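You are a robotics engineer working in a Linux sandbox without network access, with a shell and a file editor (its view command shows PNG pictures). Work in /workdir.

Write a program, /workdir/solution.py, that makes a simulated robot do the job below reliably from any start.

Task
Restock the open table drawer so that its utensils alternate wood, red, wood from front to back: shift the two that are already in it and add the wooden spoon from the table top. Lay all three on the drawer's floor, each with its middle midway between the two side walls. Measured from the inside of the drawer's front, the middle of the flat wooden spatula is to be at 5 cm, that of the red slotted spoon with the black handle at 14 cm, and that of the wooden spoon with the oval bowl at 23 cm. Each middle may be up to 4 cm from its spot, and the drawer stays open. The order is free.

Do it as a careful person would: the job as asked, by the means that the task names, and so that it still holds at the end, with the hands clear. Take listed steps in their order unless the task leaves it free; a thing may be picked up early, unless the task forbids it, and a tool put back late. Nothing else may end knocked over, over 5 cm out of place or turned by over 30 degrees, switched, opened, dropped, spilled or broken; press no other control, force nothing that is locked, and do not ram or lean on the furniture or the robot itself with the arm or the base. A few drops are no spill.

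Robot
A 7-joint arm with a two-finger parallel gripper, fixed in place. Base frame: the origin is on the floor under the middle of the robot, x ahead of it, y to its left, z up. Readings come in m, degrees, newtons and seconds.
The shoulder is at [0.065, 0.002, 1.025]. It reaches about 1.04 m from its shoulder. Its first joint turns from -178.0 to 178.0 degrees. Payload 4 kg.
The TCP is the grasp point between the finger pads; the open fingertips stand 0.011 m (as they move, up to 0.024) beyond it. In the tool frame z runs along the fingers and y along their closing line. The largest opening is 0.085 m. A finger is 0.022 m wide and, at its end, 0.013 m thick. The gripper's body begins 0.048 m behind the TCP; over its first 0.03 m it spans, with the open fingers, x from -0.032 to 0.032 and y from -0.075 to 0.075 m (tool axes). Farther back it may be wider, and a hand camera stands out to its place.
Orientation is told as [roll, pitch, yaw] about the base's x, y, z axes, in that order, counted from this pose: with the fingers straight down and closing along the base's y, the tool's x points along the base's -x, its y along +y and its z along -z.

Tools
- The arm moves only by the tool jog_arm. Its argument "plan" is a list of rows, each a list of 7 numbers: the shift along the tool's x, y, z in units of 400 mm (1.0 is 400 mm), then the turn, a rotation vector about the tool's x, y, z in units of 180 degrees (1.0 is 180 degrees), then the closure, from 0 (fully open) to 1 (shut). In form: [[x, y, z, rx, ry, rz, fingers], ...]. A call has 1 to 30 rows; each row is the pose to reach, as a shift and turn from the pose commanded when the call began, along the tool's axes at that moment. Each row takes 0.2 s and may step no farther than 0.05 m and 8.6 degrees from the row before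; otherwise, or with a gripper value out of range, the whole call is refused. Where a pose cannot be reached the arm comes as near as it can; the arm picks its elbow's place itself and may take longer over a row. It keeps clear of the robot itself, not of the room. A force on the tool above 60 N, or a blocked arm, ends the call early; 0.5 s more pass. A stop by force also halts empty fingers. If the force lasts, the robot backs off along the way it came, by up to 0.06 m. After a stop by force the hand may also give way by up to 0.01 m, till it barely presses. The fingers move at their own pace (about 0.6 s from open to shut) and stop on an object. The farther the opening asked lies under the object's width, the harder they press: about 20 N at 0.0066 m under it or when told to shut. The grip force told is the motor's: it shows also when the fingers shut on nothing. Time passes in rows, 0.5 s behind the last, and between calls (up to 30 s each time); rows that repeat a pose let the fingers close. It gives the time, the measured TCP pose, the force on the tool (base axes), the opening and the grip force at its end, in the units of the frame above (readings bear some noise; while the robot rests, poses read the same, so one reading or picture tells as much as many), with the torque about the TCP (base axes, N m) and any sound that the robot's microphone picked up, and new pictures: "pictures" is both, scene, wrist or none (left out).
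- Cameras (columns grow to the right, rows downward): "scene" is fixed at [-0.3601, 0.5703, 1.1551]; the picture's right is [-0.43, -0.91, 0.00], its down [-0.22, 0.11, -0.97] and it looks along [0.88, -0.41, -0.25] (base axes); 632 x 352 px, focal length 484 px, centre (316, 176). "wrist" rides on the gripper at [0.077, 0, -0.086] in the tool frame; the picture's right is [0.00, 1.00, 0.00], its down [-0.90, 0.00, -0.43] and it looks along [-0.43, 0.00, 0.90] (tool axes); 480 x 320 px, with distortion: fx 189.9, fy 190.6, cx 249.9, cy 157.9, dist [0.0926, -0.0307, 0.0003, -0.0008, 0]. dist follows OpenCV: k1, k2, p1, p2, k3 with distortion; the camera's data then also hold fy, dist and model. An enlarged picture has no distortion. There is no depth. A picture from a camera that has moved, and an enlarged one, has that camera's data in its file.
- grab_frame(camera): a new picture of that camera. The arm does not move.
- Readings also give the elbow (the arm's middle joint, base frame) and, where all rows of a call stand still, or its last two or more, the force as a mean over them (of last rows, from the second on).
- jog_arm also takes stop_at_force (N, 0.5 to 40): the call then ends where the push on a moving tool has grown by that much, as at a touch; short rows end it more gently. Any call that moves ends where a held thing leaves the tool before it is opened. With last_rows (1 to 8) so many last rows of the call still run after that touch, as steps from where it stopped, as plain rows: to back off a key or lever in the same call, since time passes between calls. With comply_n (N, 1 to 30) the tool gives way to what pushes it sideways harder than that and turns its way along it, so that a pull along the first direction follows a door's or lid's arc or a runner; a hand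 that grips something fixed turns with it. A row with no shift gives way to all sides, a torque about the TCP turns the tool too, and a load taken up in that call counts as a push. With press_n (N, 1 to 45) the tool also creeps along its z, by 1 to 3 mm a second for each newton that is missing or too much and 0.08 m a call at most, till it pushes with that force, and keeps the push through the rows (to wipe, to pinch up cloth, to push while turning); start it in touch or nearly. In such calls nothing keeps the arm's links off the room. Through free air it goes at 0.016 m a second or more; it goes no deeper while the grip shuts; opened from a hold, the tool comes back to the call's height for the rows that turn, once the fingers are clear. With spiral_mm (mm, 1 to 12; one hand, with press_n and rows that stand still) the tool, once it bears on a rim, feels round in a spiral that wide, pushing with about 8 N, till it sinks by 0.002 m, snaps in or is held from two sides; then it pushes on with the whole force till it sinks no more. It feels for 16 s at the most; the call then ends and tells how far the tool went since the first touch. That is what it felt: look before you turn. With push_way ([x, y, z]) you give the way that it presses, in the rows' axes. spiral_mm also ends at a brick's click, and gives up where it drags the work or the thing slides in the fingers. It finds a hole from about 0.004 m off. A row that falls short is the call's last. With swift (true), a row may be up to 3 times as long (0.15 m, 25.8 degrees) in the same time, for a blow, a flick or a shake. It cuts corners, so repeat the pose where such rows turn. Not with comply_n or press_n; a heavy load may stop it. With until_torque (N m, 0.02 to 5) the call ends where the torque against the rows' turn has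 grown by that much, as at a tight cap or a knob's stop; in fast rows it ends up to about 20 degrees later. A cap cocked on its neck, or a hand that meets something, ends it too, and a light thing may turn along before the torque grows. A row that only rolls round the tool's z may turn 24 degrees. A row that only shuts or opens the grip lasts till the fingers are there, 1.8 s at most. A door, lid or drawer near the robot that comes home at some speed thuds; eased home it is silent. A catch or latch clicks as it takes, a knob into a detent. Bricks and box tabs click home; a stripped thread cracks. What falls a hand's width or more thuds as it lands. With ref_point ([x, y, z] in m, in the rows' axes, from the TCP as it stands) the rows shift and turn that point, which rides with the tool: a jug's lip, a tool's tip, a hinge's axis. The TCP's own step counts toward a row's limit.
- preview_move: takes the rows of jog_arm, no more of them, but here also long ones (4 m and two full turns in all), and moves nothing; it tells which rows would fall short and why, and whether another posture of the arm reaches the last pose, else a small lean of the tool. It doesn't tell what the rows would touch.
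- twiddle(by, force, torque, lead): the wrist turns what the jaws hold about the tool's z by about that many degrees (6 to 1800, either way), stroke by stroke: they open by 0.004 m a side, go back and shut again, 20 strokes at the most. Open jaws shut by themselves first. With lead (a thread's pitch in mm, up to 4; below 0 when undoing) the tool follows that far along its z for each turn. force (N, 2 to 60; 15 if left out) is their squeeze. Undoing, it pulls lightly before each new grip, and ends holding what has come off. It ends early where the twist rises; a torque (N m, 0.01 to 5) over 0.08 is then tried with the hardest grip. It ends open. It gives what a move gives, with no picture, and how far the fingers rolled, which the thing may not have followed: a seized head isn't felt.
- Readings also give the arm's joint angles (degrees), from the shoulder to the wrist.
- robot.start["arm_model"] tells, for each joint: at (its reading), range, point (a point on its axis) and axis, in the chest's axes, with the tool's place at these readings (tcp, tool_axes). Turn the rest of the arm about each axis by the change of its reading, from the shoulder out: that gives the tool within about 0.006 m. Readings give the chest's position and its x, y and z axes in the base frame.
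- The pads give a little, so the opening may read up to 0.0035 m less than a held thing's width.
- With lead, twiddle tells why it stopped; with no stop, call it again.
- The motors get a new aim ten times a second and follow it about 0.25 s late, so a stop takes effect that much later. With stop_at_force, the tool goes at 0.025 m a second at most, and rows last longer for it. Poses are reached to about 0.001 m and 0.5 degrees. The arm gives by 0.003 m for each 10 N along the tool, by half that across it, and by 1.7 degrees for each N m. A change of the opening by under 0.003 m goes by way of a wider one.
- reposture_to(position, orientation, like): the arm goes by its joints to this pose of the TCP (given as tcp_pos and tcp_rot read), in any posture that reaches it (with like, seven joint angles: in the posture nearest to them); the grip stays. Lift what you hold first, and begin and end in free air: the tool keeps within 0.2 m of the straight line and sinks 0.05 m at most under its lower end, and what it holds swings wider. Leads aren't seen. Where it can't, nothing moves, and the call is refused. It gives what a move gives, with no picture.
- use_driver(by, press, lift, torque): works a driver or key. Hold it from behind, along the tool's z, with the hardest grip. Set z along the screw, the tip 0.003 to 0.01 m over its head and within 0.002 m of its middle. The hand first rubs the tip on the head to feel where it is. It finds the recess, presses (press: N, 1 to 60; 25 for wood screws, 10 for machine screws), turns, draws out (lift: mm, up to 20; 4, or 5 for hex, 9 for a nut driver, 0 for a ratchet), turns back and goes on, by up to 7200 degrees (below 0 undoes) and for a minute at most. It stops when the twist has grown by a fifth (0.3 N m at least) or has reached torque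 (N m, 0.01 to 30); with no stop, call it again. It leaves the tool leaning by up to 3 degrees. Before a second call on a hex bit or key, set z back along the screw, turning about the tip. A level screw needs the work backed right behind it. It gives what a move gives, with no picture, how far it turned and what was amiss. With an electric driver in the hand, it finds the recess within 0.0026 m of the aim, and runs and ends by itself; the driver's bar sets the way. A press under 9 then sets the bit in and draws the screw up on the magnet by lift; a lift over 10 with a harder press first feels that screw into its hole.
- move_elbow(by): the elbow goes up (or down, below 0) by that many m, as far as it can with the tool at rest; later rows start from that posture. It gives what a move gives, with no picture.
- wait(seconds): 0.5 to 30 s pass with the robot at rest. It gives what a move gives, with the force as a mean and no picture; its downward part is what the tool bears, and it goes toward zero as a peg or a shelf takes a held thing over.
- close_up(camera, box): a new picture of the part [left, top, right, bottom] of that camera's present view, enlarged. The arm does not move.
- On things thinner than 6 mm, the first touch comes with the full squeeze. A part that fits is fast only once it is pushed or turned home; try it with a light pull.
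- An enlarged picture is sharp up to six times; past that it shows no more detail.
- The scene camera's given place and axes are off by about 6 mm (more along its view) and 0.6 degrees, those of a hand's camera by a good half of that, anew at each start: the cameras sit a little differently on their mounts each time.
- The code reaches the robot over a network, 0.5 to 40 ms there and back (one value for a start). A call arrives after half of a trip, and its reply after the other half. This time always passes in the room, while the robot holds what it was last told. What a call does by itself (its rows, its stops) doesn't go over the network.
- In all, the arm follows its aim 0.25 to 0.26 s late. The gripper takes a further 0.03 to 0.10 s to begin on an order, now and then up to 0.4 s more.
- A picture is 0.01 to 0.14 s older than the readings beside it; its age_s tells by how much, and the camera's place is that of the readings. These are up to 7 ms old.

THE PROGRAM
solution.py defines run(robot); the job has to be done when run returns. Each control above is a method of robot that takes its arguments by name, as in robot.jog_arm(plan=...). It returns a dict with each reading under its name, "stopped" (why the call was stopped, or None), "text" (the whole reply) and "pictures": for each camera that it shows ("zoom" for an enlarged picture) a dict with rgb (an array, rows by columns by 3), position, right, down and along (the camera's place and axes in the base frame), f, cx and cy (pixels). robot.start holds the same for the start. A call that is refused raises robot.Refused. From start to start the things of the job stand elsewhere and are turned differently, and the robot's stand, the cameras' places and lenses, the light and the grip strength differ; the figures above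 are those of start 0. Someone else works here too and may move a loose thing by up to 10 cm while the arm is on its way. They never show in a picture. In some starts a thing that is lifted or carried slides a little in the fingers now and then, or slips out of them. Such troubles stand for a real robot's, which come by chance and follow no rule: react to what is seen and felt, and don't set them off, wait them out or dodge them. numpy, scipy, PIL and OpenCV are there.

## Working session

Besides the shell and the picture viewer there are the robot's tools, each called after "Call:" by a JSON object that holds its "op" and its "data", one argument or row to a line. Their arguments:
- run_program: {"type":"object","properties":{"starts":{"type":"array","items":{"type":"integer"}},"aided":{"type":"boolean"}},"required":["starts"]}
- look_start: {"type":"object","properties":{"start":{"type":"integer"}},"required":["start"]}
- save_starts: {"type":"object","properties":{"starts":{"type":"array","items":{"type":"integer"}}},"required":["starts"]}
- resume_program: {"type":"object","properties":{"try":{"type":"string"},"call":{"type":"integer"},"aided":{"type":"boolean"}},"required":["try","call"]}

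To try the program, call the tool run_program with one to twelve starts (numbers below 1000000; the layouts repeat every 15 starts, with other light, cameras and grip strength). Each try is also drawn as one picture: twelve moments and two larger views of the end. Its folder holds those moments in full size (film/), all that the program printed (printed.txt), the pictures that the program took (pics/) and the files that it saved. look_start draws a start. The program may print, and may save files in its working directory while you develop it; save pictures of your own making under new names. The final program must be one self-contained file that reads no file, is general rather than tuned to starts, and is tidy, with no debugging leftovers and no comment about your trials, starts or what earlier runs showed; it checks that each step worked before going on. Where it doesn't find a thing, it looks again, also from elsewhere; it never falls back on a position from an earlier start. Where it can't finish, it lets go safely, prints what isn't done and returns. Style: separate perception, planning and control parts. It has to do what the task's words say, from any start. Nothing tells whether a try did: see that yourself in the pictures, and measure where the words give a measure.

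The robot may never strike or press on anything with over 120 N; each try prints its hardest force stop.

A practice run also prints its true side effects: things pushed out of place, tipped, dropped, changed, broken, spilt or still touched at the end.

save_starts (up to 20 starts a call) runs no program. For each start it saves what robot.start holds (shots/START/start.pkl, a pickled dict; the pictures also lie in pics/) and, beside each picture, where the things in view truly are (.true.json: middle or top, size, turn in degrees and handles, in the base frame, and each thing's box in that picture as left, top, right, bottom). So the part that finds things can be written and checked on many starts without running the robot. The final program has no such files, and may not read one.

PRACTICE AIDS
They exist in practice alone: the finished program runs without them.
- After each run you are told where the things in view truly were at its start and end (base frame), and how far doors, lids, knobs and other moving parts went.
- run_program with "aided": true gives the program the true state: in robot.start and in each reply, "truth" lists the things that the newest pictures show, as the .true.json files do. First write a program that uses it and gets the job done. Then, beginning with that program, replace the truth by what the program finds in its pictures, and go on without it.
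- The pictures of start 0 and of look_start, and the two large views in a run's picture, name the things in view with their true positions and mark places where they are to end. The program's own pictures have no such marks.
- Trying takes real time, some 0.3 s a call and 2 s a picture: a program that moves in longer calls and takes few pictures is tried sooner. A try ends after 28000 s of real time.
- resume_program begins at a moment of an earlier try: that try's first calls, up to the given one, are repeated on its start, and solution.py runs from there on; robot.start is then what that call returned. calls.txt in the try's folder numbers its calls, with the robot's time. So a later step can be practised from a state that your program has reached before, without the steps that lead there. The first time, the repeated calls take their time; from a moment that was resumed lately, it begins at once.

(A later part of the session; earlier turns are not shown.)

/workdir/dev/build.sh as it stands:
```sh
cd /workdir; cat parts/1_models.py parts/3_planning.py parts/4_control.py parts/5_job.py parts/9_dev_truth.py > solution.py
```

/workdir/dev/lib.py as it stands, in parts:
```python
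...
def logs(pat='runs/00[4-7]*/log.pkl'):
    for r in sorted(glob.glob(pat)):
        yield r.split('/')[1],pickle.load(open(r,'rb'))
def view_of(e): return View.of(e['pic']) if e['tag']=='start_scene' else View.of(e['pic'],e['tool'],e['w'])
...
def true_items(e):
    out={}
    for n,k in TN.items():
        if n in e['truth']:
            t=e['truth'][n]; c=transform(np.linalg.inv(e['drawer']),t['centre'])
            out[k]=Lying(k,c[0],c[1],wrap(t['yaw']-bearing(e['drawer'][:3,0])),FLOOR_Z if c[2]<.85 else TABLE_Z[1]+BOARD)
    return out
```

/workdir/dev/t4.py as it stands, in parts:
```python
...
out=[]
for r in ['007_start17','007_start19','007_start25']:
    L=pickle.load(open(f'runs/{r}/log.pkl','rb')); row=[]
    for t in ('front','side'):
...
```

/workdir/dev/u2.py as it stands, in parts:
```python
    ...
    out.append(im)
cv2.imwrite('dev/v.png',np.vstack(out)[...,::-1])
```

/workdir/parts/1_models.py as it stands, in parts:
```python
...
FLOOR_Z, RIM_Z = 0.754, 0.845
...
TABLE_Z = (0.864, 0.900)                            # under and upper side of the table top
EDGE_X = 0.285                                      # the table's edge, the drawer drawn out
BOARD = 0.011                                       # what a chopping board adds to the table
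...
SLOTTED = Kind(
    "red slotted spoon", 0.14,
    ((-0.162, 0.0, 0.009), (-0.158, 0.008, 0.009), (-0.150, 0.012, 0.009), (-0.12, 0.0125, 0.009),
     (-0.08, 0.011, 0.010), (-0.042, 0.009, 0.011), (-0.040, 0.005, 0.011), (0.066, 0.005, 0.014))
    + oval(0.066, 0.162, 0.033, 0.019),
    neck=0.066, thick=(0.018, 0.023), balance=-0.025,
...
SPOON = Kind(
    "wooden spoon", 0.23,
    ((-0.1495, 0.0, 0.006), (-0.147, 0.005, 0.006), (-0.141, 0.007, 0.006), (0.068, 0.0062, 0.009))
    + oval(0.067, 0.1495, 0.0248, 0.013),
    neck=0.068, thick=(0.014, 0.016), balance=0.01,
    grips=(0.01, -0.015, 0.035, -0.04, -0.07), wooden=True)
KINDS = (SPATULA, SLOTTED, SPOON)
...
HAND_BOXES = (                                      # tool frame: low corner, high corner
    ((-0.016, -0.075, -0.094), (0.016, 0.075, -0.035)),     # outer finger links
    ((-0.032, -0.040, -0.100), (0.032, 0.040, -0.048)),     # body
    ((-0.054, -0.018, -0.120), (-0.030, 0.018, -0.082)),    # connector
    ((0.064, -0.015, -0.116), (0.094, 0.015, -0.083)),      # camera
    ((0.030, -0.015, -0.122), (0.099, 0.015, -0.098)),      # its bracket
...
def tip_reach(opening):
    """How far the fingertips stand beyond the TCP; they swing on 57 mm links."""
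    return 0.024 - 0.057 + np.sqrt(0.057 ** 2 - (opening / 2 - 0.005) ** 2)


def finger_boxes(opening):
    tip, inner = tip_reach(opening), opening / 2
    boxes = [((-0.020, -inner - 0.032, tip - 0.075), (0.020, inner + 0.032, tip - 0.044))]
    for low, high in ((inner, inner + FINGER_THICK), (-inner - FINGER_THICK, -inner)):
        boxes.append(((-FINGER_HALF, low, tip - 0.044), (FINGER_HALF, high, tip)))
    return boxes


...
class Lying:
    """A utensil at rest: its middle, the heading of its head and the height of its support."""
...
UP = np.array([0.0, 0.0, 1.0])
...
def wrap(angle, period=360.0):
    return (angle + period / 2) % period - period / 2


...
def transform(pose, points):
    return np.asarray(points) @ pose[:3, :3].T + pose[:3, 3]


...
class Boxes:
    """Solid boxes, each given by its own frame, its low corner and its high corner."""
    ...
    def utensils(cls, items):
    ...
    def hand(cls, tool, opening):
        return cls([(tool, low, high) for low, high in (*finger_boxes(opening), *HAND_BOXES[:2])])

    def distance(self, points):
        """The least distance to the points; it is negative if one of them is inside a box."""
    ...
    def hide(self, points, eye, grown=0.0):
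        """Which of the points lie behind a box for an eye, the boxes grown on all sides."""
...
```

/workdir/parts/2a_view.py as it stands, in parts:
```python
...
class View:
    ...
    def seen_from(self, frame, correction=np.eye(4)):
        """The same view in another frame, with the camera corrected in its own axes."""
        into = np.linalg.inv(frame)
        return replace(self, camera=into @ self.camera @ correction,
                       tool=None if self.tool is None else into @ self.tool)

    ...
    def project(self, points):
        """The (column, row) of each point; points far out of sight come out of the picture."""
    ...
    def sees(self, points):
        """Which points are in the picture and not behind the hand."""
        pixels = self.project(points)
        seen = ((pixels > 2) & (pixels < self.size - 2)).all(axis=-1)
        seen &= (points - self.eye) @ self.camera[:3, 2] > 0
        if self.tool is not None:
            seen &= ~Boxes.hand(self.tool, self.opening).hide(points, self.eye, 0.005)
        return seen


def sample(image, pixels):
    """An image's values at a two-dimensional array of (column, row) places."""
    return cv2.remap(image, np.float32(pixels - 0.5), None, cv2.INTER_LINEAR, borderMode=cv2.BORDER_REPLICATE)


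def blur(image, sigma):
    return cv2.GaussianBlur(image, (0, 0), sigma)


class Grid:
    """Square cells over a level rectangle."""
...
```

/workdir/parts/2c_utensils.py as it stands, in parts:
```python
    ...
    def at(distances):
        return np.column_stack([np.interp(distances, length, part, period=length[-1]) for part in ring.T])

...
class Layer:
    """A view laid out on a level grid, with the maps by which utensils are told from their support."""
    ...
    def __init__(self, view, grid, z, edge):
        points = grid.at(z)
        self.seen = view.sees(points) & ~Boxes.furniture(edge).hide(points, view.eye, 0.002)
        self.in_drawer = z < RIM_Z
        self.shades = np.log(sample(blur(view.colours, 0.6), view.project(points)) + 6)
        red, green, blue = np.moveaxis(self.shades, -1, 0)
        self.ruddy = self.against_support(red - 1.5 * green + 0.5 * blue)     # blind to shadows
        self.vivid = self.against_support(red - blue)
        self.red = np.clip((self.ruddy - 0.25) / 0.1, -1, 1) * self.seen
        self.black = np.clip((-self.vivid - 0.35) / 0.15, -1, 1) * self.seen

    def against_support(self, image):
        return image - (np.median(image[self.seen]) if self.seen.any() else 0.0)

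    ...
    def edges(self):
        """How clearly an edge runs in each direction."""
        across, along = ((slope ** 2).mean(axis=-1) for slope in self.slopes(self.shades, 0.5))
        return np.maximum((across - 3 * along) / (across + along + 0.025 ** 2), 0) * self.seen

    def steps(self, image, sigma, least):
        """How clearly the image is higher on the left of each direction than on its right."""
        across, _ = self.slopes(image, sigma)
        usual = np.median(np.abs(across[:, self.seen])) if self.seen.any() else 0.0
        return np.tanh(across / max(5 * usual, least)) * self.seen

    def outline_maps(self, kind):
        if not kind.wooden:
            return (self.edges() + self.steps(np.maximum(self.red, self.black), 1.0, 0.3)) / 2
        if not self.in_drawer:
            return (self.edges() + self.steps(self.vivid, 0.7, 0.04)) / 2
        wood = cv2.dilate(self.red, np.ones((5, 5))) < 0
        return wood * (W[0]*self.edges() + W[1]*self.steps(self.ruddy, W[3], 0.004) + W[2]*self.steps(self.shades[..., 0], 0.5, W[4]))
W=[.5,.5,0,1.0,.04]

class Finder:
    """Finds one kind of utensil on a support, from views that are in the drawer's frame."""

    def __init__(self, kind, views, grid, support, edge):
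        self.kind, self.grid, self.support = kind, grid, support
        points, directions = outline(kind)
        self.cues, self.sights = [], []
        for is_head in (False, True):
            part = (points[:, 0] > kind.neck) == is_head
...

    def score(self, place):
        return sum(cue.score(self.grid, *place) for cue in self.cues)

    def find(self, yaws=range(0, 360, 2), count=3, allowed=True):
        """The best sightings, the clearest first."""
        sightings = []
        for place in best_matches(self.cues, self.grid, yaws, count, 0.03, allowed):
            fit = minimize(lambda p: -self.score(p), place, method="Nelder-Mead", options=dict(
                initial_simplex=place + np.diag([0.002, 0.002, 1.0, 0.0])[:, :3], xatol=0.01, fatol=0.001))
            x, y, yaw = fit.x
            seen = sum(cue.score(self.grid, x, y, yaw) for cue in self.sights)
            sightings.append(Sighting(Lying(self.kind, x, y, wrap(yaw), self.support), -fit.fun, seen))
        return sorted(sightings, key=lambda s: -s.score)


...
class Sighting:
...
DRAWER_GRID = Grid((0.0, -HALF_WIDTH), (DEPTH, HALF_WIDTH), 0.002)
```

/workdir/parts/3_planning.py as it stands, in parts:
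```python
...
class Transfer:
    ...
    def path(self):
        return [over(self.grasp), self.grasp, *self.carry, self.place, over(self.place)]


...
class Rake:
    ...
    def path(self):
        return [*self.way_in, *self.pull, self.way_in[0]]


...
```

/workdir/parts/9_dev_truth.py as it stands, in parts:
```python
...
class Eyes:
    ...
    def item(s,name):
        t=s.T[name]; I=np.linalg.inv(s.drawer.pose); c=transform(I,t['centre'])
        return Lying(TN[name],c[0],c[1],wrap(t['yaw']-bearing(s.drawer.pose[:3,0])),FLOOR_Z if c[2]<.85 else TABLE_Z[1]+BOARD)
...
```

```bash
cd /workdir && python3 - <<'E'
s=open('parts/2c_utensils.py').read()
a=s.index("        return wood * (W[0]"); b=s.index("class Finder")
s=s[:a]+'''        return wood * (self.edges() + self.steps(self.ruddy, 1.0, 0.004) + self.steps(self.shades[..., 0], 0.5, 0.04)) / 3


'''+s[b:]
s+='''CLEAR_ENOUGH = 0.42


def coincide(a, b):
    """Whether two sightings are of the same handle."""
    line = np.array([a.at(station) for station in np.linspace(-0.14, 0.14, 15)])
    return np.mean([Boxes.utensils([b]).distance(point[None]) < 0.004 for point in line]) > 0.4


def find_in_drawer(views, edge):
    """The utensils that views show in the drawer; no two kinds claim the same thing."""
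    options = [[None] + [s for s in Finder(kind, views, DRAWER_GRID, FLOOR_Z, edge).find()
                         if s.clearness > CLEAR_ENOUGH] for kind in KINDS]
    choices = ([s for s in choice if s] for choice in itertools.product(*options))
    return max((choice for choice in choices
                if not any(coincide(a.item, b.item) for a, b in itertools.combinations(choice, 2))),
               key=lambda choice: sum(s.score for s in choice))


def find_on_table(kind, view, middle, edge):
    """The clearest sighting on the table, within half a metre along it of `middle`."""
    grid = Grid((edge - 0.1, middle - 0.5), (edge + 0.5, middle + 0.5), 0.003)
    return Finder(kind, [view], grid, TABLE_Z[1] + BOARD, edge).find(range(0, 360, 3), count=2)[0]


def find_near(item, view, edge):
    """The clearest sighting on or near the line along which a utensil is thought to lie."""
    grid = Grid(item.at(0) - 0.2, item.at(0) + 0.2, 0.002)
    along, across, _ = np.moveaxis(np.abs(transform(np.linalg.inv(item.pose), grid.at(0))), -1, 0)
    finder = Finder(item.kind, [view], grid, item.z, edge)
    return finder.find(item.yaw + np.arange(-8, 9, 2), count=1, allowed=(along < 0.11) & (across < 0.025))[0]
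'''
open('parts/2c_utensils.py','w').write(s)
E
cat > dev/u4.py <<'E'
import lib
from lib import *
lib.CLEAR_ENOUGH=.2
pat=sys.argv[1]; tags=sys.argv[2].split(','); step=int(sys.argv[3])
for r,L in logs(pat):
    for n,e in enumerate([e for e in L if e['tag'] in tags][::step]):
        v=view_of(e).seen_from(e['drawer']); T=true_items(e); s='%s %s'%(r[9:],e['tag'])
        for x in find_in_drawer([v],EDGE_X):
            tr=T.get(x.item.kind)
            ok=tr is not None and tr.in_drawer and np.hypot(x.item.x-tr.x,x.item.y-tr.y)<.02 and abs(wrap(x.item.yaw-tr.yaw))<4
            s+=' | %s %.2f%s'%(x.item.kind.name[-5:],x.clearness,'' if x.seen>.97 else '/%.2f'%x.seen)+('' if ok else ' FALSE %.2f %.2f %.0f'%(x.item.x,x.item.y,x.item.yaw))
        print(s,flush=True)
E
python3 dev/u4.py 'runs/00[67]*/log.pkl' frontz 3 > /tmp/a.txt & python3 dev/u4.py 'runs/009*/log.pkl' V1z,V3 1 > /tmp/b.txt; wait; cat /tmp/a.txt /tmp/b.txt
```

```text
0 frontz | atula 0.66 | spoon 0.41/0.90
0 frontz | atula 0.65 | spoon 0.63
0 frontz | atula 0.63 | spoon 0.82 | spoon 0.69
6 frontz | atula 0.64 | spoon 0.67
6 frontz | atula 0.70 | spoon 0.77
16 frontz | atula 0.72 | spoon 0.71
16 frontz | atula 0.71 | spoon 0.70
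16 frontz | atula 0.69 | spoon 0.71
16 frontz | atula 0.69 | spoon 0.70
17 frontz | atula 0.36 FALSE 0.12 0.01 -84 | spoon 0.71/0.78 | spoon 0.34 FALSE 0.13 0.07 90
17 frontz | atula 0.68 | spoon 0.72
18 frontz | atula 0.35 FALSE 0.12 0.00 -84 | spoon 0.66 | spoon 0.33 FALSE 0.13 0.07 90
18 frontz | atula 0.36 FALSE 0.05 0.00 -85 | spoon 0.75 | spoon 0.33 FALSE 0.06 0.07 91
19 frontz | atula 0.66 | spoon 0.73
19 frontz | atula 0.71 | spoon 0.71
20 frontz | atula 0.65 | spoon 0.69
20 frontz | atula 0.69 | spoon 0.74
22 frontz | atula 0.36 FALSE 0.12 0.00 -84 | spoon 0.76 | spoon 0.35 FALSE 0.13 0.07 90
22 frontz | atula 0.37 FALSE 0.05 0.00 -86 | spoon 0.70 | spoon 0.31 FALSE 0.06 0.06 89
23 frontz | atula 0.67 | spoon 0.64
23 frontz | atula 0.70 | spoon 0.76
24 frontz | atula 0.68 | spoon 0.45
24 frontz | atula 0.70 | spoon 0.72
25 frontz | atula 0.36 FALSE 0.12 0.01 -84 | spoon 0.66 | spoon 0.37 FALSE 0.13 0.07 90
25 frontz | atula 0.70 | spoon 0.74
26 frontz | atula 0.38 FALSE 0.12 -0.00 -84 | spoon 0.59 | spoon 0.39 FALSE 0.13 0.07 90
26 frontz | atula 0.40 FALSE 0.04 -0.00 -85 | spoon 0.69 | spoon 0.33 FALSE 0.06 0.07 90
28 frontz | atula 0.34 FALSE 0.12 0.00 -84 | spoon 0.67 | spoon 0.33 FALSE 0.13 0.07 90
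28 frontz | atula 0.67 | spoon 0.76
28 frontz | atula 0.66 | spoon 0.76
29 frontz | atula 0.63 | spoon 0.71
29 frontz | atula 0.65 | spoon 0.77
29 frontz | atula 0.66 | spoon 0.76
30 V1z | atula 0.35 FALSE 0.12 -0.00 -84 | spoon 0.62/0.81 | spoon 0.34 FALSE 0.13 0.07 90
30 V3 | atula 0.64 | spoon 0.75/0.52
31 V1z | atula 0.68 | spoon 0.74
31 V3 | atula 0.68 | spoon 0.63/0.93
32 V1z | atula 0.71 | spoon 0.75/0.73
32 V3 | atula 0.68 | spoon 0.72/0.57
33 V1z | atula 0.62 | spoon 0.68
33 V3 | atula 0.36 FALSE 0.12 -0.00 -85 | spoon 0.45/0.91 | spoon 0.31 FALSE 0.13 0.06 91
34 V1z | atula 0.36 FALSE 0.12 -0.01 -84 | spoon 0.74 | spoon 0.37 FALSE 0.13 0.07 90
34 V3 | atula 0.62 | spoon 0.71/0.77
35 V1z | atula 0.60 | spoon 0.73/0.87 | spoon 0.28 FALSE 0.18 -0.20 3
35 V3 | atula 0.57 | spoon 0.61/0.58
36 V1z | atula 0.60 | spoon 0.72
36 V3 | atula 0.37 FALSE 0.12 -0.00 -85 | spoon 0.69/0.89 | spoon 0.32 FALSE 0.14 0.06 90
38 V1z | atula 0.35 FALSE 0.12 0.00 -84 | spoon 0.70 | spoon 0.34 FALSE 0.13 0.07 90
38 V3 | atula 0.36 FALSE 0.12 0.00 -85 | spoon 0.48/0.86 | spoon 0.34 FALSE 0.13 0.06 90
39 V1z | atula 0.67 | spoon 0.45/0.92
39 V3 | atula 0.67 | spoon 0.62/0.72
40 V1z | atula 0.34 FALSE 0.12 0.01 -84 | spoon 0.74/0.88 | spoon 0.34/0.93 FALSE 0.13 0.08 90
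40 V3 | atula 0.36 FALSE 0.11 -0.00 -84 | spoon 0.67/0.74 | spoon 0.33 FALSE 0.12 0.06 90
43 V1z | atula 0.36 FALSE 0.12 -0.00 -84 | spoon 0.74/0.83 | spoon 0.34 FALSE 0.13 0.07 90
43 V3 | atula 0.71 | spoon 0.64/0.62
44 V3 | atula 0.70 | spoon 0.61
```

```bash
cd /workdir && cat > dev/u5.py <<'E'
import lib
from lib import *
for r,L in logs('runs/00[679]*/log.pkl'):
    s=r[9:]
    for e in [e for e in L if e['tag'] in ('tablez','Tz','T','start_scene')][:3]:
        v=view_of(e).seen_from(e['drawer']); tr=true_items(e).get(SPOON)
        x=find_on_table(SPOON,v,-.2,EDGE_X)
        s+=' | %s %.2f/%.2f'%(e['tag'][-5:],x.clearness,x.seen)+(' (%.0f %.0f %.1f)'%((x.item.x-tr.x)*1e3,(x.item.y-tr.y)*1e3,wrap(x.item.yaw-tr.yaw)) if tr else '')
    print(s,flush=True)
E
cat > dev/u6.py <<'E'
import lib
from lib import *
for r,L in logs('runs/00[67]*/log.pkl'):
    s=r[9:]
    for e in [e for e in L if e['tag']=='hover']:
        v=view_of(e).seen_from(e['drawer']); tr=min(true_items(e).values(),key=lambda i:abs(transform(np.linalg.inv(i.pose),v.tool[:3,3])[1])+abs(v.tool[2,3]-.06-i.z))
        x=find_near(tr,v,EDGE_X); d=transform(np.linalg.inv(tr.pose),x.item.at(0))*1e3
        off=replace(tr,x=tr.x+.04*np.sin(np.radians(tr.yaw)),y=tr.y-.04*np.cos(np.radians(tr.yaw)))
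        s+=' | %s %.2f/%.2f (%.0f %.0f) f%.2f'%(tr.kind.name[-9:-6],x.clearness,x.seen,d[0],d[1],find_near(off,v,EDGE_X).clearness)
    print(s,flush=True)
E
python3 dev/u5.py > /tmp/c.txt & python3 dev/u6.py > /tmp/d.txt; wait; cat /tmp/c.txt /tmp/d.txt
```

```text
0 | scene 0.74/1.00 (-45 82 2.7) | ablez 0.89/1.00 (-9 5 -0.1) | ablez 0.91/1.00 (-5 5 0.3)
6 | scene 0.79/1.00 (-26 27 0.1) | ablez 0.90/1.00 (-3 0 0.3)
16 | scene 0.84/1.00 (-5 42 0.3) | ablez 0.88/1.00 (-4 3 -0.3) | ablez 0.91/1.00 (-3 1 0.8)
17 | scene 0.79/1.00 (-10 10 1.4) | ablez 0.90/1.00 (1 6 -0.1)
18 | scene 0.86/1.00 (1 -18 -0.3) | ablez 0.90/1.00 (-2 5 -0.1)
19 | scene 0.63/1.00 (6 -17 3.0) | ablez 0.89/1.00 (-2 -1 -0.3)
20 | scene 0.66/1.00 (-53 84 1.4) | ablez 0.88/1.00 (-1 -2 0.3)
22 | scene 0.84/1.00 (4 11 0.3) | ablez 0.90/1.00 (-2 2 -0.0)
23 | scene 0.64/1.00 (-30 66 0.3) | ablez 0.85/1.00 (-3 3 0.0)
24 | scene 0.77/1.00 (2 9 2.2) | ablez 0.89/1.00 (-4 2 -0.2)
25 | scene 0.84/1.00 (-1 -13 0.6) | ablez 0.87/1.00 (-0 7 0.3) | ablez 0.92/1.00 (2 8 -0.3)
26 | scene 0.80/1.00 (-21 44 0.3) | ablez 0.90/1.00 (-2 1 -0.0)
28 | scene 0.83/1.00 (2 5 0.9) | ablez 0.89/1.00 (-2 2 -0.3) | ablez 0.89/1.00 (-3 3 -0.3)
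29 | scene 0.84/1.00 (21 -41 1.7) | ablez 0.88/1.00 (-3 -2 0.3) | ablez 0.90/1.00 (-5 -1 0.6)
30 | scene 0.68/1.00 (21 4 3.0) | T 0.85/1.00 (-1 0 0.5) | Tz 0.89/1.00 (-1 0 0.5)
31 | scene 0.84/1.00 (9 -1 1.2) | T 0.87/1.00 (-4 2 0.3) | Tz 0.88/1.00 (-4 2 0.0)
32 | scene 0.72/1.00 (-23 39 -0.1) | T 0.85/1.00 (-2 -3 1.1) | Tz 0.89/1.00 (-1 -4 0.9)
33 | scene 0.69/1.00 (-32 37 2.2) | T 0.85/1.00 (-5 9 0.1) | Tz 0.87/1.00 (-4 9 -0.2)
34 | scene 0.75/1.00 (-18 87 -0.3) | T 0.86/1.00 (-1 -5 0.3) | Tz 0.87/1.00 (-1 -5 0.1)
35 | scene 0.68/1.00 (-3 -12 2.9) | T 0.87/1.00 (1 2 -0.1) | Tz 0.89/1.00 (1 1 -0.3)
36 | scene 0.78/1.00 (14 -32 1.5) | T 0.85/1.00 (-6 5 0.3) | Tz 0.84/1.00 (-6 3 0.3)
38 | scene 0.71/1.00 (-42 49 0.3) | T 0.85/1.00 (-3 6 0.2) | Tz 0.88/1.00 (-2 6 -0.2)
39 | scene 0.68/1.00 (-57 88 2.2) | T 0.86/1.00 (2 -7 0.5) | Tz 0.86/1.00 (2 -7 0.1)
40 | scene 0.72/1.00 (-37 16 -0.3) | T 0.87/1.00 (-4 11 0.6) | Tz 0.88/1.00 (-4 10 0.1)
43 | scene 0.67/1.00 (7 1 2.5) | T 0.86/1.00 (-7 -2 0.3) | Tz 0.89/1.00 (-6 -2 0.2)
44 | scene 0.74/1.00 (14 -10 1.9) | T 0.86/1.00 (-2 4 0.1) | Tz 0.88/1.00 (-1 4 -0.1)
0 | n s 0.62/0.47 (0 -1) f0.63 | n s 0.58/0.48 (0 -2) f0.61 | ted 0.51/0.37 (-4 1) f-0.08 | den 0.93/0.66 (1 -2) f0.93
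6 | n s 0.47/0.36 (-33 -1) f0.43 | ted 0.68/0.32 (4 1) f0.58 | den 0.78/0.34 (41 1) f0.78
16 | n s 0.61/0.36 (-33 -1) f0.20 | n s 0.61/0.29 (-4 -1) f0.27 | n s 0.69/0.36 (-34 -1) f0.26 | n s 0.61/0.37 (-33 -2) f0.20
17 | n s 0.59/0.37 (-34 3) f0.21 | ted 0.66/0.31 (-1 -4) f0.14 | den 0.79/0.34 (35 4) f0.31
18 | n s 0.59/0.36 (-35 1) f0.21 | ted 0.66/0.33 (-5 1) f0.25 | den 0.86/0.37 (3 2) f0.86
19 | n s 0.61/0.35 (-35 -1) f0.22 | ted 0.54/0.28 (-3 -4) f0.46 | den 0.83/0.36 (5 1) f0.47
20 | n s 0.50/0.40 (-14 2) f0.19 | n s 0.58/0.32 (6 0) f0.22 | ted 0.62/0.32 (-9 -1) f0.40 | den 0.78/0.34 (43 2) f0.78
22 | n s 0.58/0.37 (-33 1) f0.21 | ted 0.60/0.33 (-10 1) f0.27 | den 0.81/0.34 (21 2) f0.60
23 | n s 0.59/0.35 (-33 -0) f0.22 | ted 0.54/0.29 (-6 2) f0.50 | den 0.76/0.33 (13 2) f0.70
24 | n s 0.64/0.36 (-35 -1) f0.22 | ted 0.78/0.51 (-1 -0) f0.33 | den 0.79/0.34 (25 1) f0.79
25 | n s 0.60/0.36 (-33 6) f0.23 | ted 0.66/0.33 (-1 -6) f0.15 | den 0.93/0.45 (-3 -5) f0.60
26 | n s 0.64/0.37 (-33 1) f0.22 | n s 0.63/0.37 (-33 1) f0.22 | ted 0.74/0.32 (-1 -1) f0.62 | den 0.80/0.34 (39 2) f0.33
28 | n s 0.62/0.36 (-37 -1) f0.23 | ted 0.62/0.32 (-5 -0) f0.42 | ted 0.61/0.32 (-7 -2) f0.28 | den 0.81/0.35 (29 -1) f0.81 | den 0.80/0.34 (25 -0) f0.80 | den 0.80/0.34 (19 -0) f0.80
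29 | n s 0.53/0.33 (-3 -3) f0.21 | ted 0.65/0.32 (0 3) f-0.04 | den 0.78/0.34 (41 -2) f0.78 | den 0.78/0.34 (41 -2) f0.59 | den 0.79/0.34 (-3 -4) f0.59 | den 0.77/0.33 (-23 -2) f0.77 | den 0.78/0.34 (-2 -2) f0.51
```

```bash
cd /workdir && cat > dev/u7.py <<'E'
import lib
from lib import *
def get(r,tag,i=0):
    L=pickle.load(open(f'runs/{r}/log.pkl','rb')); e=[e for e in L if e['tag']==tag][i]; return e,view_of(e).seen_from(e['drawer'])
row=[]
for r,tag,i in [('007_start17','hover',0),('007_start17','hover',1),('007_start17','hover',2),('009_start33','V3',0)]:
    e,v=get(r,tag,i); P=v.picture
    u,w=np.meshgrid(np.arange(480)+.5,np.arange(320)+.5); xy=cv2.undistortPoints(np.dstack([u,w]).reshape(-1,1,2),np.array([[P['f'],0,P['cx']],[0,P['fy'],P['cy']],[0,0,1]]),np.array(P['dist'])).reshape(320,480,2)
    pts=transform(v.camera,np.dstack([xy,np.ones((320,480))])*.3); m=v.sees(pts)
    im=P['rgb'].copy(); im[~m,2]=180; row.append(im)
rows=[np.hstack(row)]; row=[]
for r,tag in [('006_start0','frontz'),('007_start24','frontz'),('009_start33','V3'),('009_start39','V1z')]:
    e,v=get(r,tag); l=Layer(v,DRAWER_GRID,FLOOR_Z+.011,EDGE_X); F=Finder(SLOTTED,[v],DRAWER_GRID,FLOOR_Z,EDGE_X); it=F.find()[0].item
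    print([round(c.score(F.grid,it.x,it.y,it.yaw),2) for c in F.cues],it.x,it.y,it.yaw,true_items(e)[SLOTTED].x,true_items(e)[SLOTTED].y,true_items(e)[SLOTTED].yaw)
    g=lambda a:np.repeat(np.clip(128+a*200,0,255)[...,None],3,2)
    row.append(cv2.resize(np.uint8(np.vstack([np.clip(np.exp(l.shades)*1.5,0,255)[90:],g(l.ruddy)[90:],g(l.vivid)[90:]])),(480,700)))
rows.append(np.hstack(row)); cv2.imwrite('dev/v.png',np.vstack(rows)[...,::-1])
E
python3 dev/u7.py
```

```text
[np.float32(0.18), np.float32(-0.14), np.float32(0.0), np.float32(0.33)] 0.31958024315594635 -0.0005291067792895831 -116.2501069546667 0.326572113832392 -0.003535533905932739 -115.0
[np.float32(0.28), np.float32(-0.13), np.float32(0.0), np.float32(0.3)] 0.30224405288676437 0.024186432070185494 112.09514609344569 0.30699999999999994 0.02300000000000002 113.0
[np.float32(0.23), np.float32(-0.15), np.float32(0.0), np.float32(0.33)] 0.28276027638492024 0.016278828685243375 -105.7434782282952 0.28700000000000003 0.016000000000000014 -105.0
[np.float32(0.26), np.float32(-0.12), np.float32(0.0), np.float32(0.27)] 0.31022823014372775 0.023808690391720608 112.11749815219929 0.30699999999999994 0.02300000000000002 113.0
```

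View /workdir/dev/v.png

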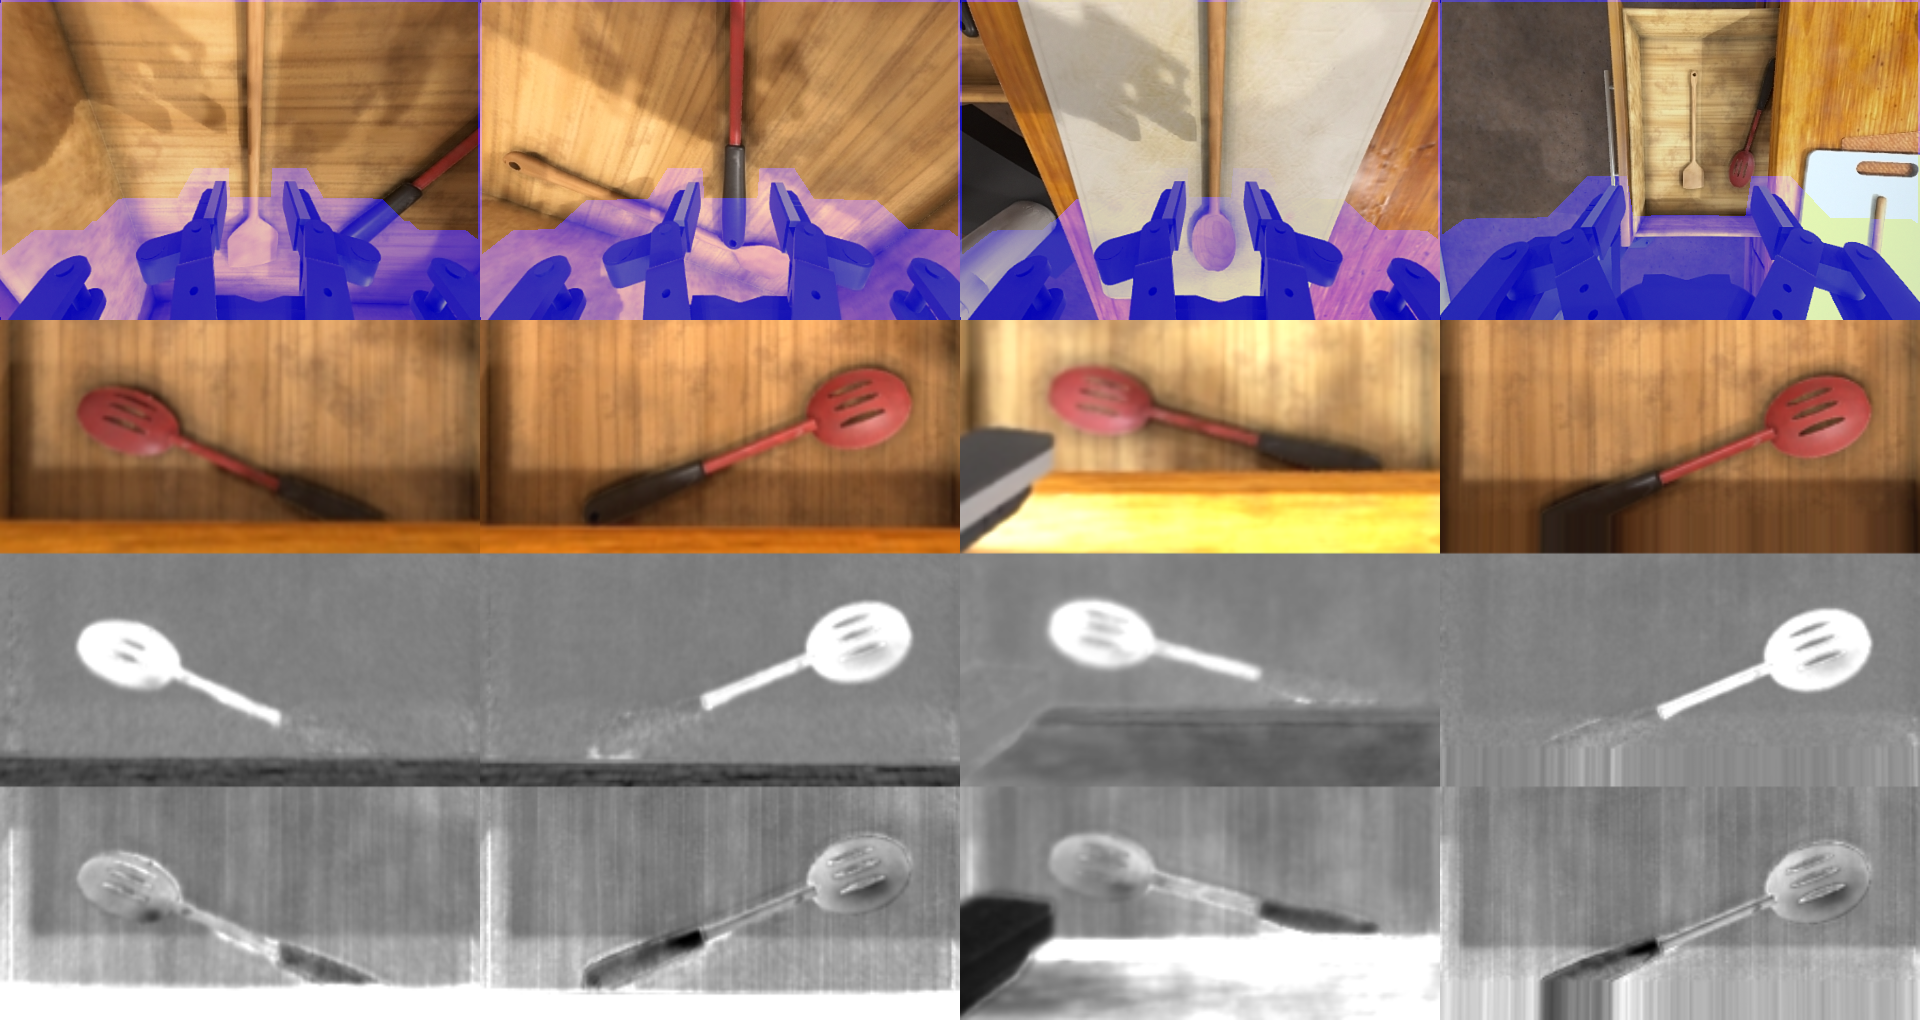

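```bash
cd /workdir && python3 - <<'E'
m=open('parts/1_models.py').read()
m=m.replace('''        return cls([(tool, low, high) for low, high in (*finger_boxes(opening), *HAND_BOXES[:2])])
''','''        """What the hand's camera has in front of it: the fingers, their links and the body."""
        tip, inner = tip_reach(opening), opening / 2
        links = [((-0.02, min(a, b), -0.094), (0.02, max(a, b), tip - 0.044))
                 for a, b in ((inner, 0.075), (-inner, -0.075))]
        return cls([(tool, low, high) for low, high in (*finger_boxes(opening)[1:], *links, HAND_BOXES[1])])
''')
open('parts/1_models.py','w').write(m)
s=open('parts/2a_view.py').read().replace("hide(points, self.eye, 0.005)","hide(points, self.eye, 0.003)")
open('parts/2a_view.py','w').write(s)
s=open('parts/2c_utensils.py').read()
s=s.replace("np.clip((-self.vivid - 0.35) / 0.15, -1, 1)","np.clip((-self.vivid - self.against_support(red) - 0.8) / 0.25, -1, 1)")
s=s.replace("key=lambda choice: sum(s.score for s in choice))","key=lambda choice: sum(s.score - 0.3 * s.seen for s in choice))")
a=s.index("def find_near")
s=s[:a]+'''def is_still_there(item, view, edge):
    """Whether a view from close by shows a utensil where it is thought to lie."""
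    finder = Finder(item.kind, [view], Grid(item.at(0) - 0.2, item.at(0) + 0.2, 0.002), item.z, edge)

    def clearness(along, across, spin):
        return finder.sighting(*transform(item.pose, (along, across, 0))[:2], item.yaw + spin).clearness

    across, spin = max(itertools.product(np.arange(-0.008, 0.0081, 0.001), range(-3, 4)),
                       key=lambda p: clearness(0, *p))
    near, far = (max(clearness(s * along, across + s * along * np.radians(spin), spin) for along in shifts for s in (-1, 1))
                 for shifts in (np.arange(0, 0.01, 0.002), np.arange(0.03, 0.11, 0.004)))
    is_still_there.v=(near,far,across*1e3,spin)
    return near > max(0.35, far - 0.1)
'''
s=s.replace('''    def score(self, place):
        return sum(cue.score(self.grid, *place) for cue in self.cues)
''','''    def sighting(self, x, y, yaw):
        score, seen = (sum(cue.score(self.grid, x, y, yaw) for cue in cues) for cues in (self.cues, self.sights))
        return Sighting(Lying(self.kind, x, y, wrap(yaw), self.support), score, seen)
''')
s=s.replace("lambda p: -self.score(p)","lambda p: -self.sighting(*p).score")
s=s.replace('''            x, y, yaw = fit.x
            seen = sum(cue.score(self.grid, x, y, yaw) for cue in self.sights)
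            sightings.append(Sighting(Lying(self.kind, x, y, wrap(yaw), self.support), -fit.fun, seen))
''','''            sightings.append(self.sighting(*fit.x))
''')
open('parts/2c_utensils.py','w').write(s)
E
cat > dev/u6.py <<'E'
import lib
from lib import *
for r,L in logs('runs/00[67]*/log.pkl'):
    s=r[9:]
    for e in [e for e in L if e['tag']=='hover'][:4]:
        v=view_of(e).seen_from(e['drawer']); tr=min(true_items(e).values(),key=lambda i:abs(transform(np.linalg.inv(i.pose),v.tool[:3,3])[1])+abs(v.tool[2,3]-.06-i.z))
        ok=is_still_there(tr,v,EDGE_X); s+=' | %s %d %.2f %.2f %.0f %d'%(tr.kind.name[-9:-6],ok,*is_still_there.v)
        s+=' ['
        for d in ((0,.02),(.06,0),(-.06,0)):
            p=transform(tr.pose,(*d,0)); ok=is_still_there(replace(tr,x=p[0],y=p[1]),v,EDGE_X); s+='%s%.2f '%('!' if ok else '',is_still_there.v[0])
        s+=']'
    print(s,flush=True)
E
python3 dev/u6.py > /tmp/d.txt & python3 dev/u4.py 'runs/009*/log.pkl' V1z,V3 1 > /tmp/b.txt; wait; cat /tmp/d.txt /tmp/b.txt
```

```text
0 | n s 1 0.61 0.52 -1 0 [0.07 !0.52 0.19 ] | n s 1 0.59 0.49 -1 0 [0.06 !0.51 0.19 ] | ted 1 0.83 0.58 1 -1 [-0.11 0.30 0.36 ] | den 1 0.92 0.45 -1 0 [0.19 0.40 0.28 ]
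6 | n s 1 0.50 0.48 -1 0 [0.16 !0.43 !0.44 ] | ted 1 0.87 0.60 1 0 [-0.12 0.30 0.35 ] | den 1 0.90 0.81 -1 -1 [0.21 !0.78 0.57 ]
16 | n s 1 0.65 0.62 -2 0 [0.12 !0.56 0.50 ] | n s 1 0.65 0.65 -1 0 [0.18 !0.58 !0.62 ] | n s 1 0.79 0.74 -1 0 [0.19 !0.66 0.56 ] | n s 1 0.64 0.62 -2 0 [0.11 !0.57 0.50 ]
17 | n s 1 0.61 0.59 4 0 [0.15 !0.54 0.48 ] | ted 1 0.87 0.64 -4 0 [-0.36 0.21 0.40 ] | den 1 0.90 0.82 3 -1 [0.27 0.79 0.59 ]
18 | n s 1 0.66 0.61 0 0 [0.11 0.56 0.50 ] | ted 1 0.88 0.66 1 0 [0.03 0.04 0.58 ] | den 1 0.91 0.87 -1 -1 [0.16 !0.82 0.67 ]
19 | n s 1 0.67 0.65 0 0 [0.12 !0.59 0.52 ] | ted 1 0.74 0.39 1 0 [0.20 0.15 0.29 ] | den 1 0.92 0.88 0 0 [0.20 0.81 0.67 ]
20 | n s 1 0.62 0.51 2 -1 [0.11 !0.51 0.22 ] | n s 1 0.72 0.73 0 0 [0.17 !0.69 0.50 ] | ted 1 0.81 0.60 0 0 [0.15 0.17 0.50 ] | den 1 0.89 0.84 1 -1 [0.20 !0.80 0.58 ]
22 | n s 1 0.61 0.59 1 0 [0.11 !0.55 0.47 ] | ted 1 0.81 0.67 1 -1 [0.16 0.19 0.54 ] | den 1 0.90 0.82 1 -1 [0.21 !0.79 0.58 ]
23 | n s 1 0.64 0.62 0 0 [0.13 !0.57 0.51 ] | ted 1 0.71 0.37 -1 -1 [0.17 0.12 0.29 ] | den 1 0.81 0.80 -3 -3 [0.22 0.77 0.65 ]
24 | n s 1 0.69 0.66 0 0 [0.12 !0.60 0.54 ] | ted 1 0.77 0.28 -1 1 [0.05 0.20 0.22 ] | den 1 0.87 0.77 0 -1 [0.18 !0.76 0.61 ]
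25 | n s 1 0.67 0.62 6 0 [0.19 !0.56 0.43 ] | ted 1 0.85 0.61 -6 -1 [-0.37 0.23 0.37 ] | den 1 0.92 0.80 -5 0 [0.17 !0.79 0.42 ]
26 | n s 1 0.69 0.67 1 0 [0.10 !0.64 0.52 ] | n s 1 0.69 0.68 1 0 [0.12 !0.63 0.52 ] | ted 1 0.93 0.64 -1 0 [-0.16 0.31 0.40 ] | den 1 0.90 0.84 2 -1 [0.21 !0.81 0.56 ]
28 | n s 1 0.66 0.62 -1 0 [0.10 !0.56 0.53 ] | ted 1 0.88 0.69 -1 0 [-0.04 0.03 0.59 ] | ted 1 0.87 0.70 -1 -1 [0.10 0.05 0.59 ] | den 1 0.91 0.80 -1 -1 [0.18 0.76 0.57 ]
29 | n s 1 0.58 0.56 -3 0 [0.10 !0.52 0.46 ] | ted 1 0.84 0.61 3 1 [-0.01 0.22 0.35 ] | den 1 0.89 0.80 -3 -1 [0.20 0.76 0.55 ] | den 1 0.89 0.79 -3 0 [0.20 !0.76 0.57 ]
30 V1z | atula 0.66 | spoon 0.68/0.81
30 V3 | atula 0.64 | spoon 0.74/0.58
31 V1z | atula 0.68 | spoon 0.75
31 V3 | atula 0.68 | spoon 0.73
32 V1z | atula 0.71 | spoon 0.71/0.73
32 V3 | atula 0.68 | spoon 0.75/0.56
33 V1z | atula 0.62 | spoon 0.72
33 V3 | atula 0.65 | spoon 0.68/0.96
34 V1z | atula 0.69 | spoon 0.74
34 V3 | atula 0.61 | spoon 0.79/0.79
35 V1z | atula 0.60 | spoon 0.74/0.87
35 V3 | atula 0.57 | spoon 0.73/0.61
36 V1z | atula 0.60 | spoon 0.72
36 V3 | atula 0.67 | spoon 0.69/0.91
38 V1z | atula 0.68 | spoon 0.74
38 V3 | atula 0.65 | spoon 0.77/0.91
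39 V1z | atula 0.67 | spoon 0.60/0.92
39 V3 | atula 0.67 | spoon 0.61/0.72
40 V1z | atula 0.66 | spoon 0.73/0.88
40 V3 | atula 0.68 | spoon 0.71/0.74
43 V1z | atula 0.69 | spoon 0.75/0.83
43 V3 | atula 0.71 | spoon 0.71/0.64 | spoon 0.33/0.92 FALSE 0.16 -0.20 175
44 V3 | atula 0.69 | spoon 0.68
```

```bash
cd /workdir && python3 - <<'E'
import sys; sys.path.insert(0,'dev')
from lib import *
for r,L in logs('runs/009*/log.pkl'):
    e=[e for e in L if e['tag']=='Tz'][0]; v=view_of(e).seen_from(e['drawer']); x=find_on_table(SPOON,v,-.2,EDGE_X).item
    P=np.array([[x.at(s)+.01*UP for s in (-.05,0,.11)]+[[.52,-.3,.91],[.3,-.2,.9],[.63,-.2,.9]]])
    l=np.log(sample(blur(v.colours,1),v.project(P))+6)[0]; print(r,(l[:,0]-l[:,2]).round(2))
E
```

```text
009_start30 [0.76 0.79 0.68 0.18 1.39 1.34]
009_start31 [0.63 0.68 0.58 0.11 1.27 1.3 ]
009_start32 [0.69 0.73 0.64 0.15 1.32 1.34]
009_start33 [ 0.47  0.51  0.42 -0.06  1.13  1.06]
009_start34 [0.66 0.71 0.57 0.08 1.3  1.25]
009_start35 [0.69 0.73 0.61 0.17 1.37 1.29]
009_start36 [0.74 0.78 0.64 0.07 1.39 1.23]
009_start38 [0.7  0.74 0.62 0.15 1.37 1.34]
009_start39 [0.66 0.71 0.62 0.13 1.33 1.33]
009_start40 [0.6  0.64 0.56 0.08 1.28 1.24]
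009_start43 [0.74 0.79 0.69 0.17 1.43 1.38]
009_start44 [0.66 0.72 0.62 0.16 1.37 1.33]
```

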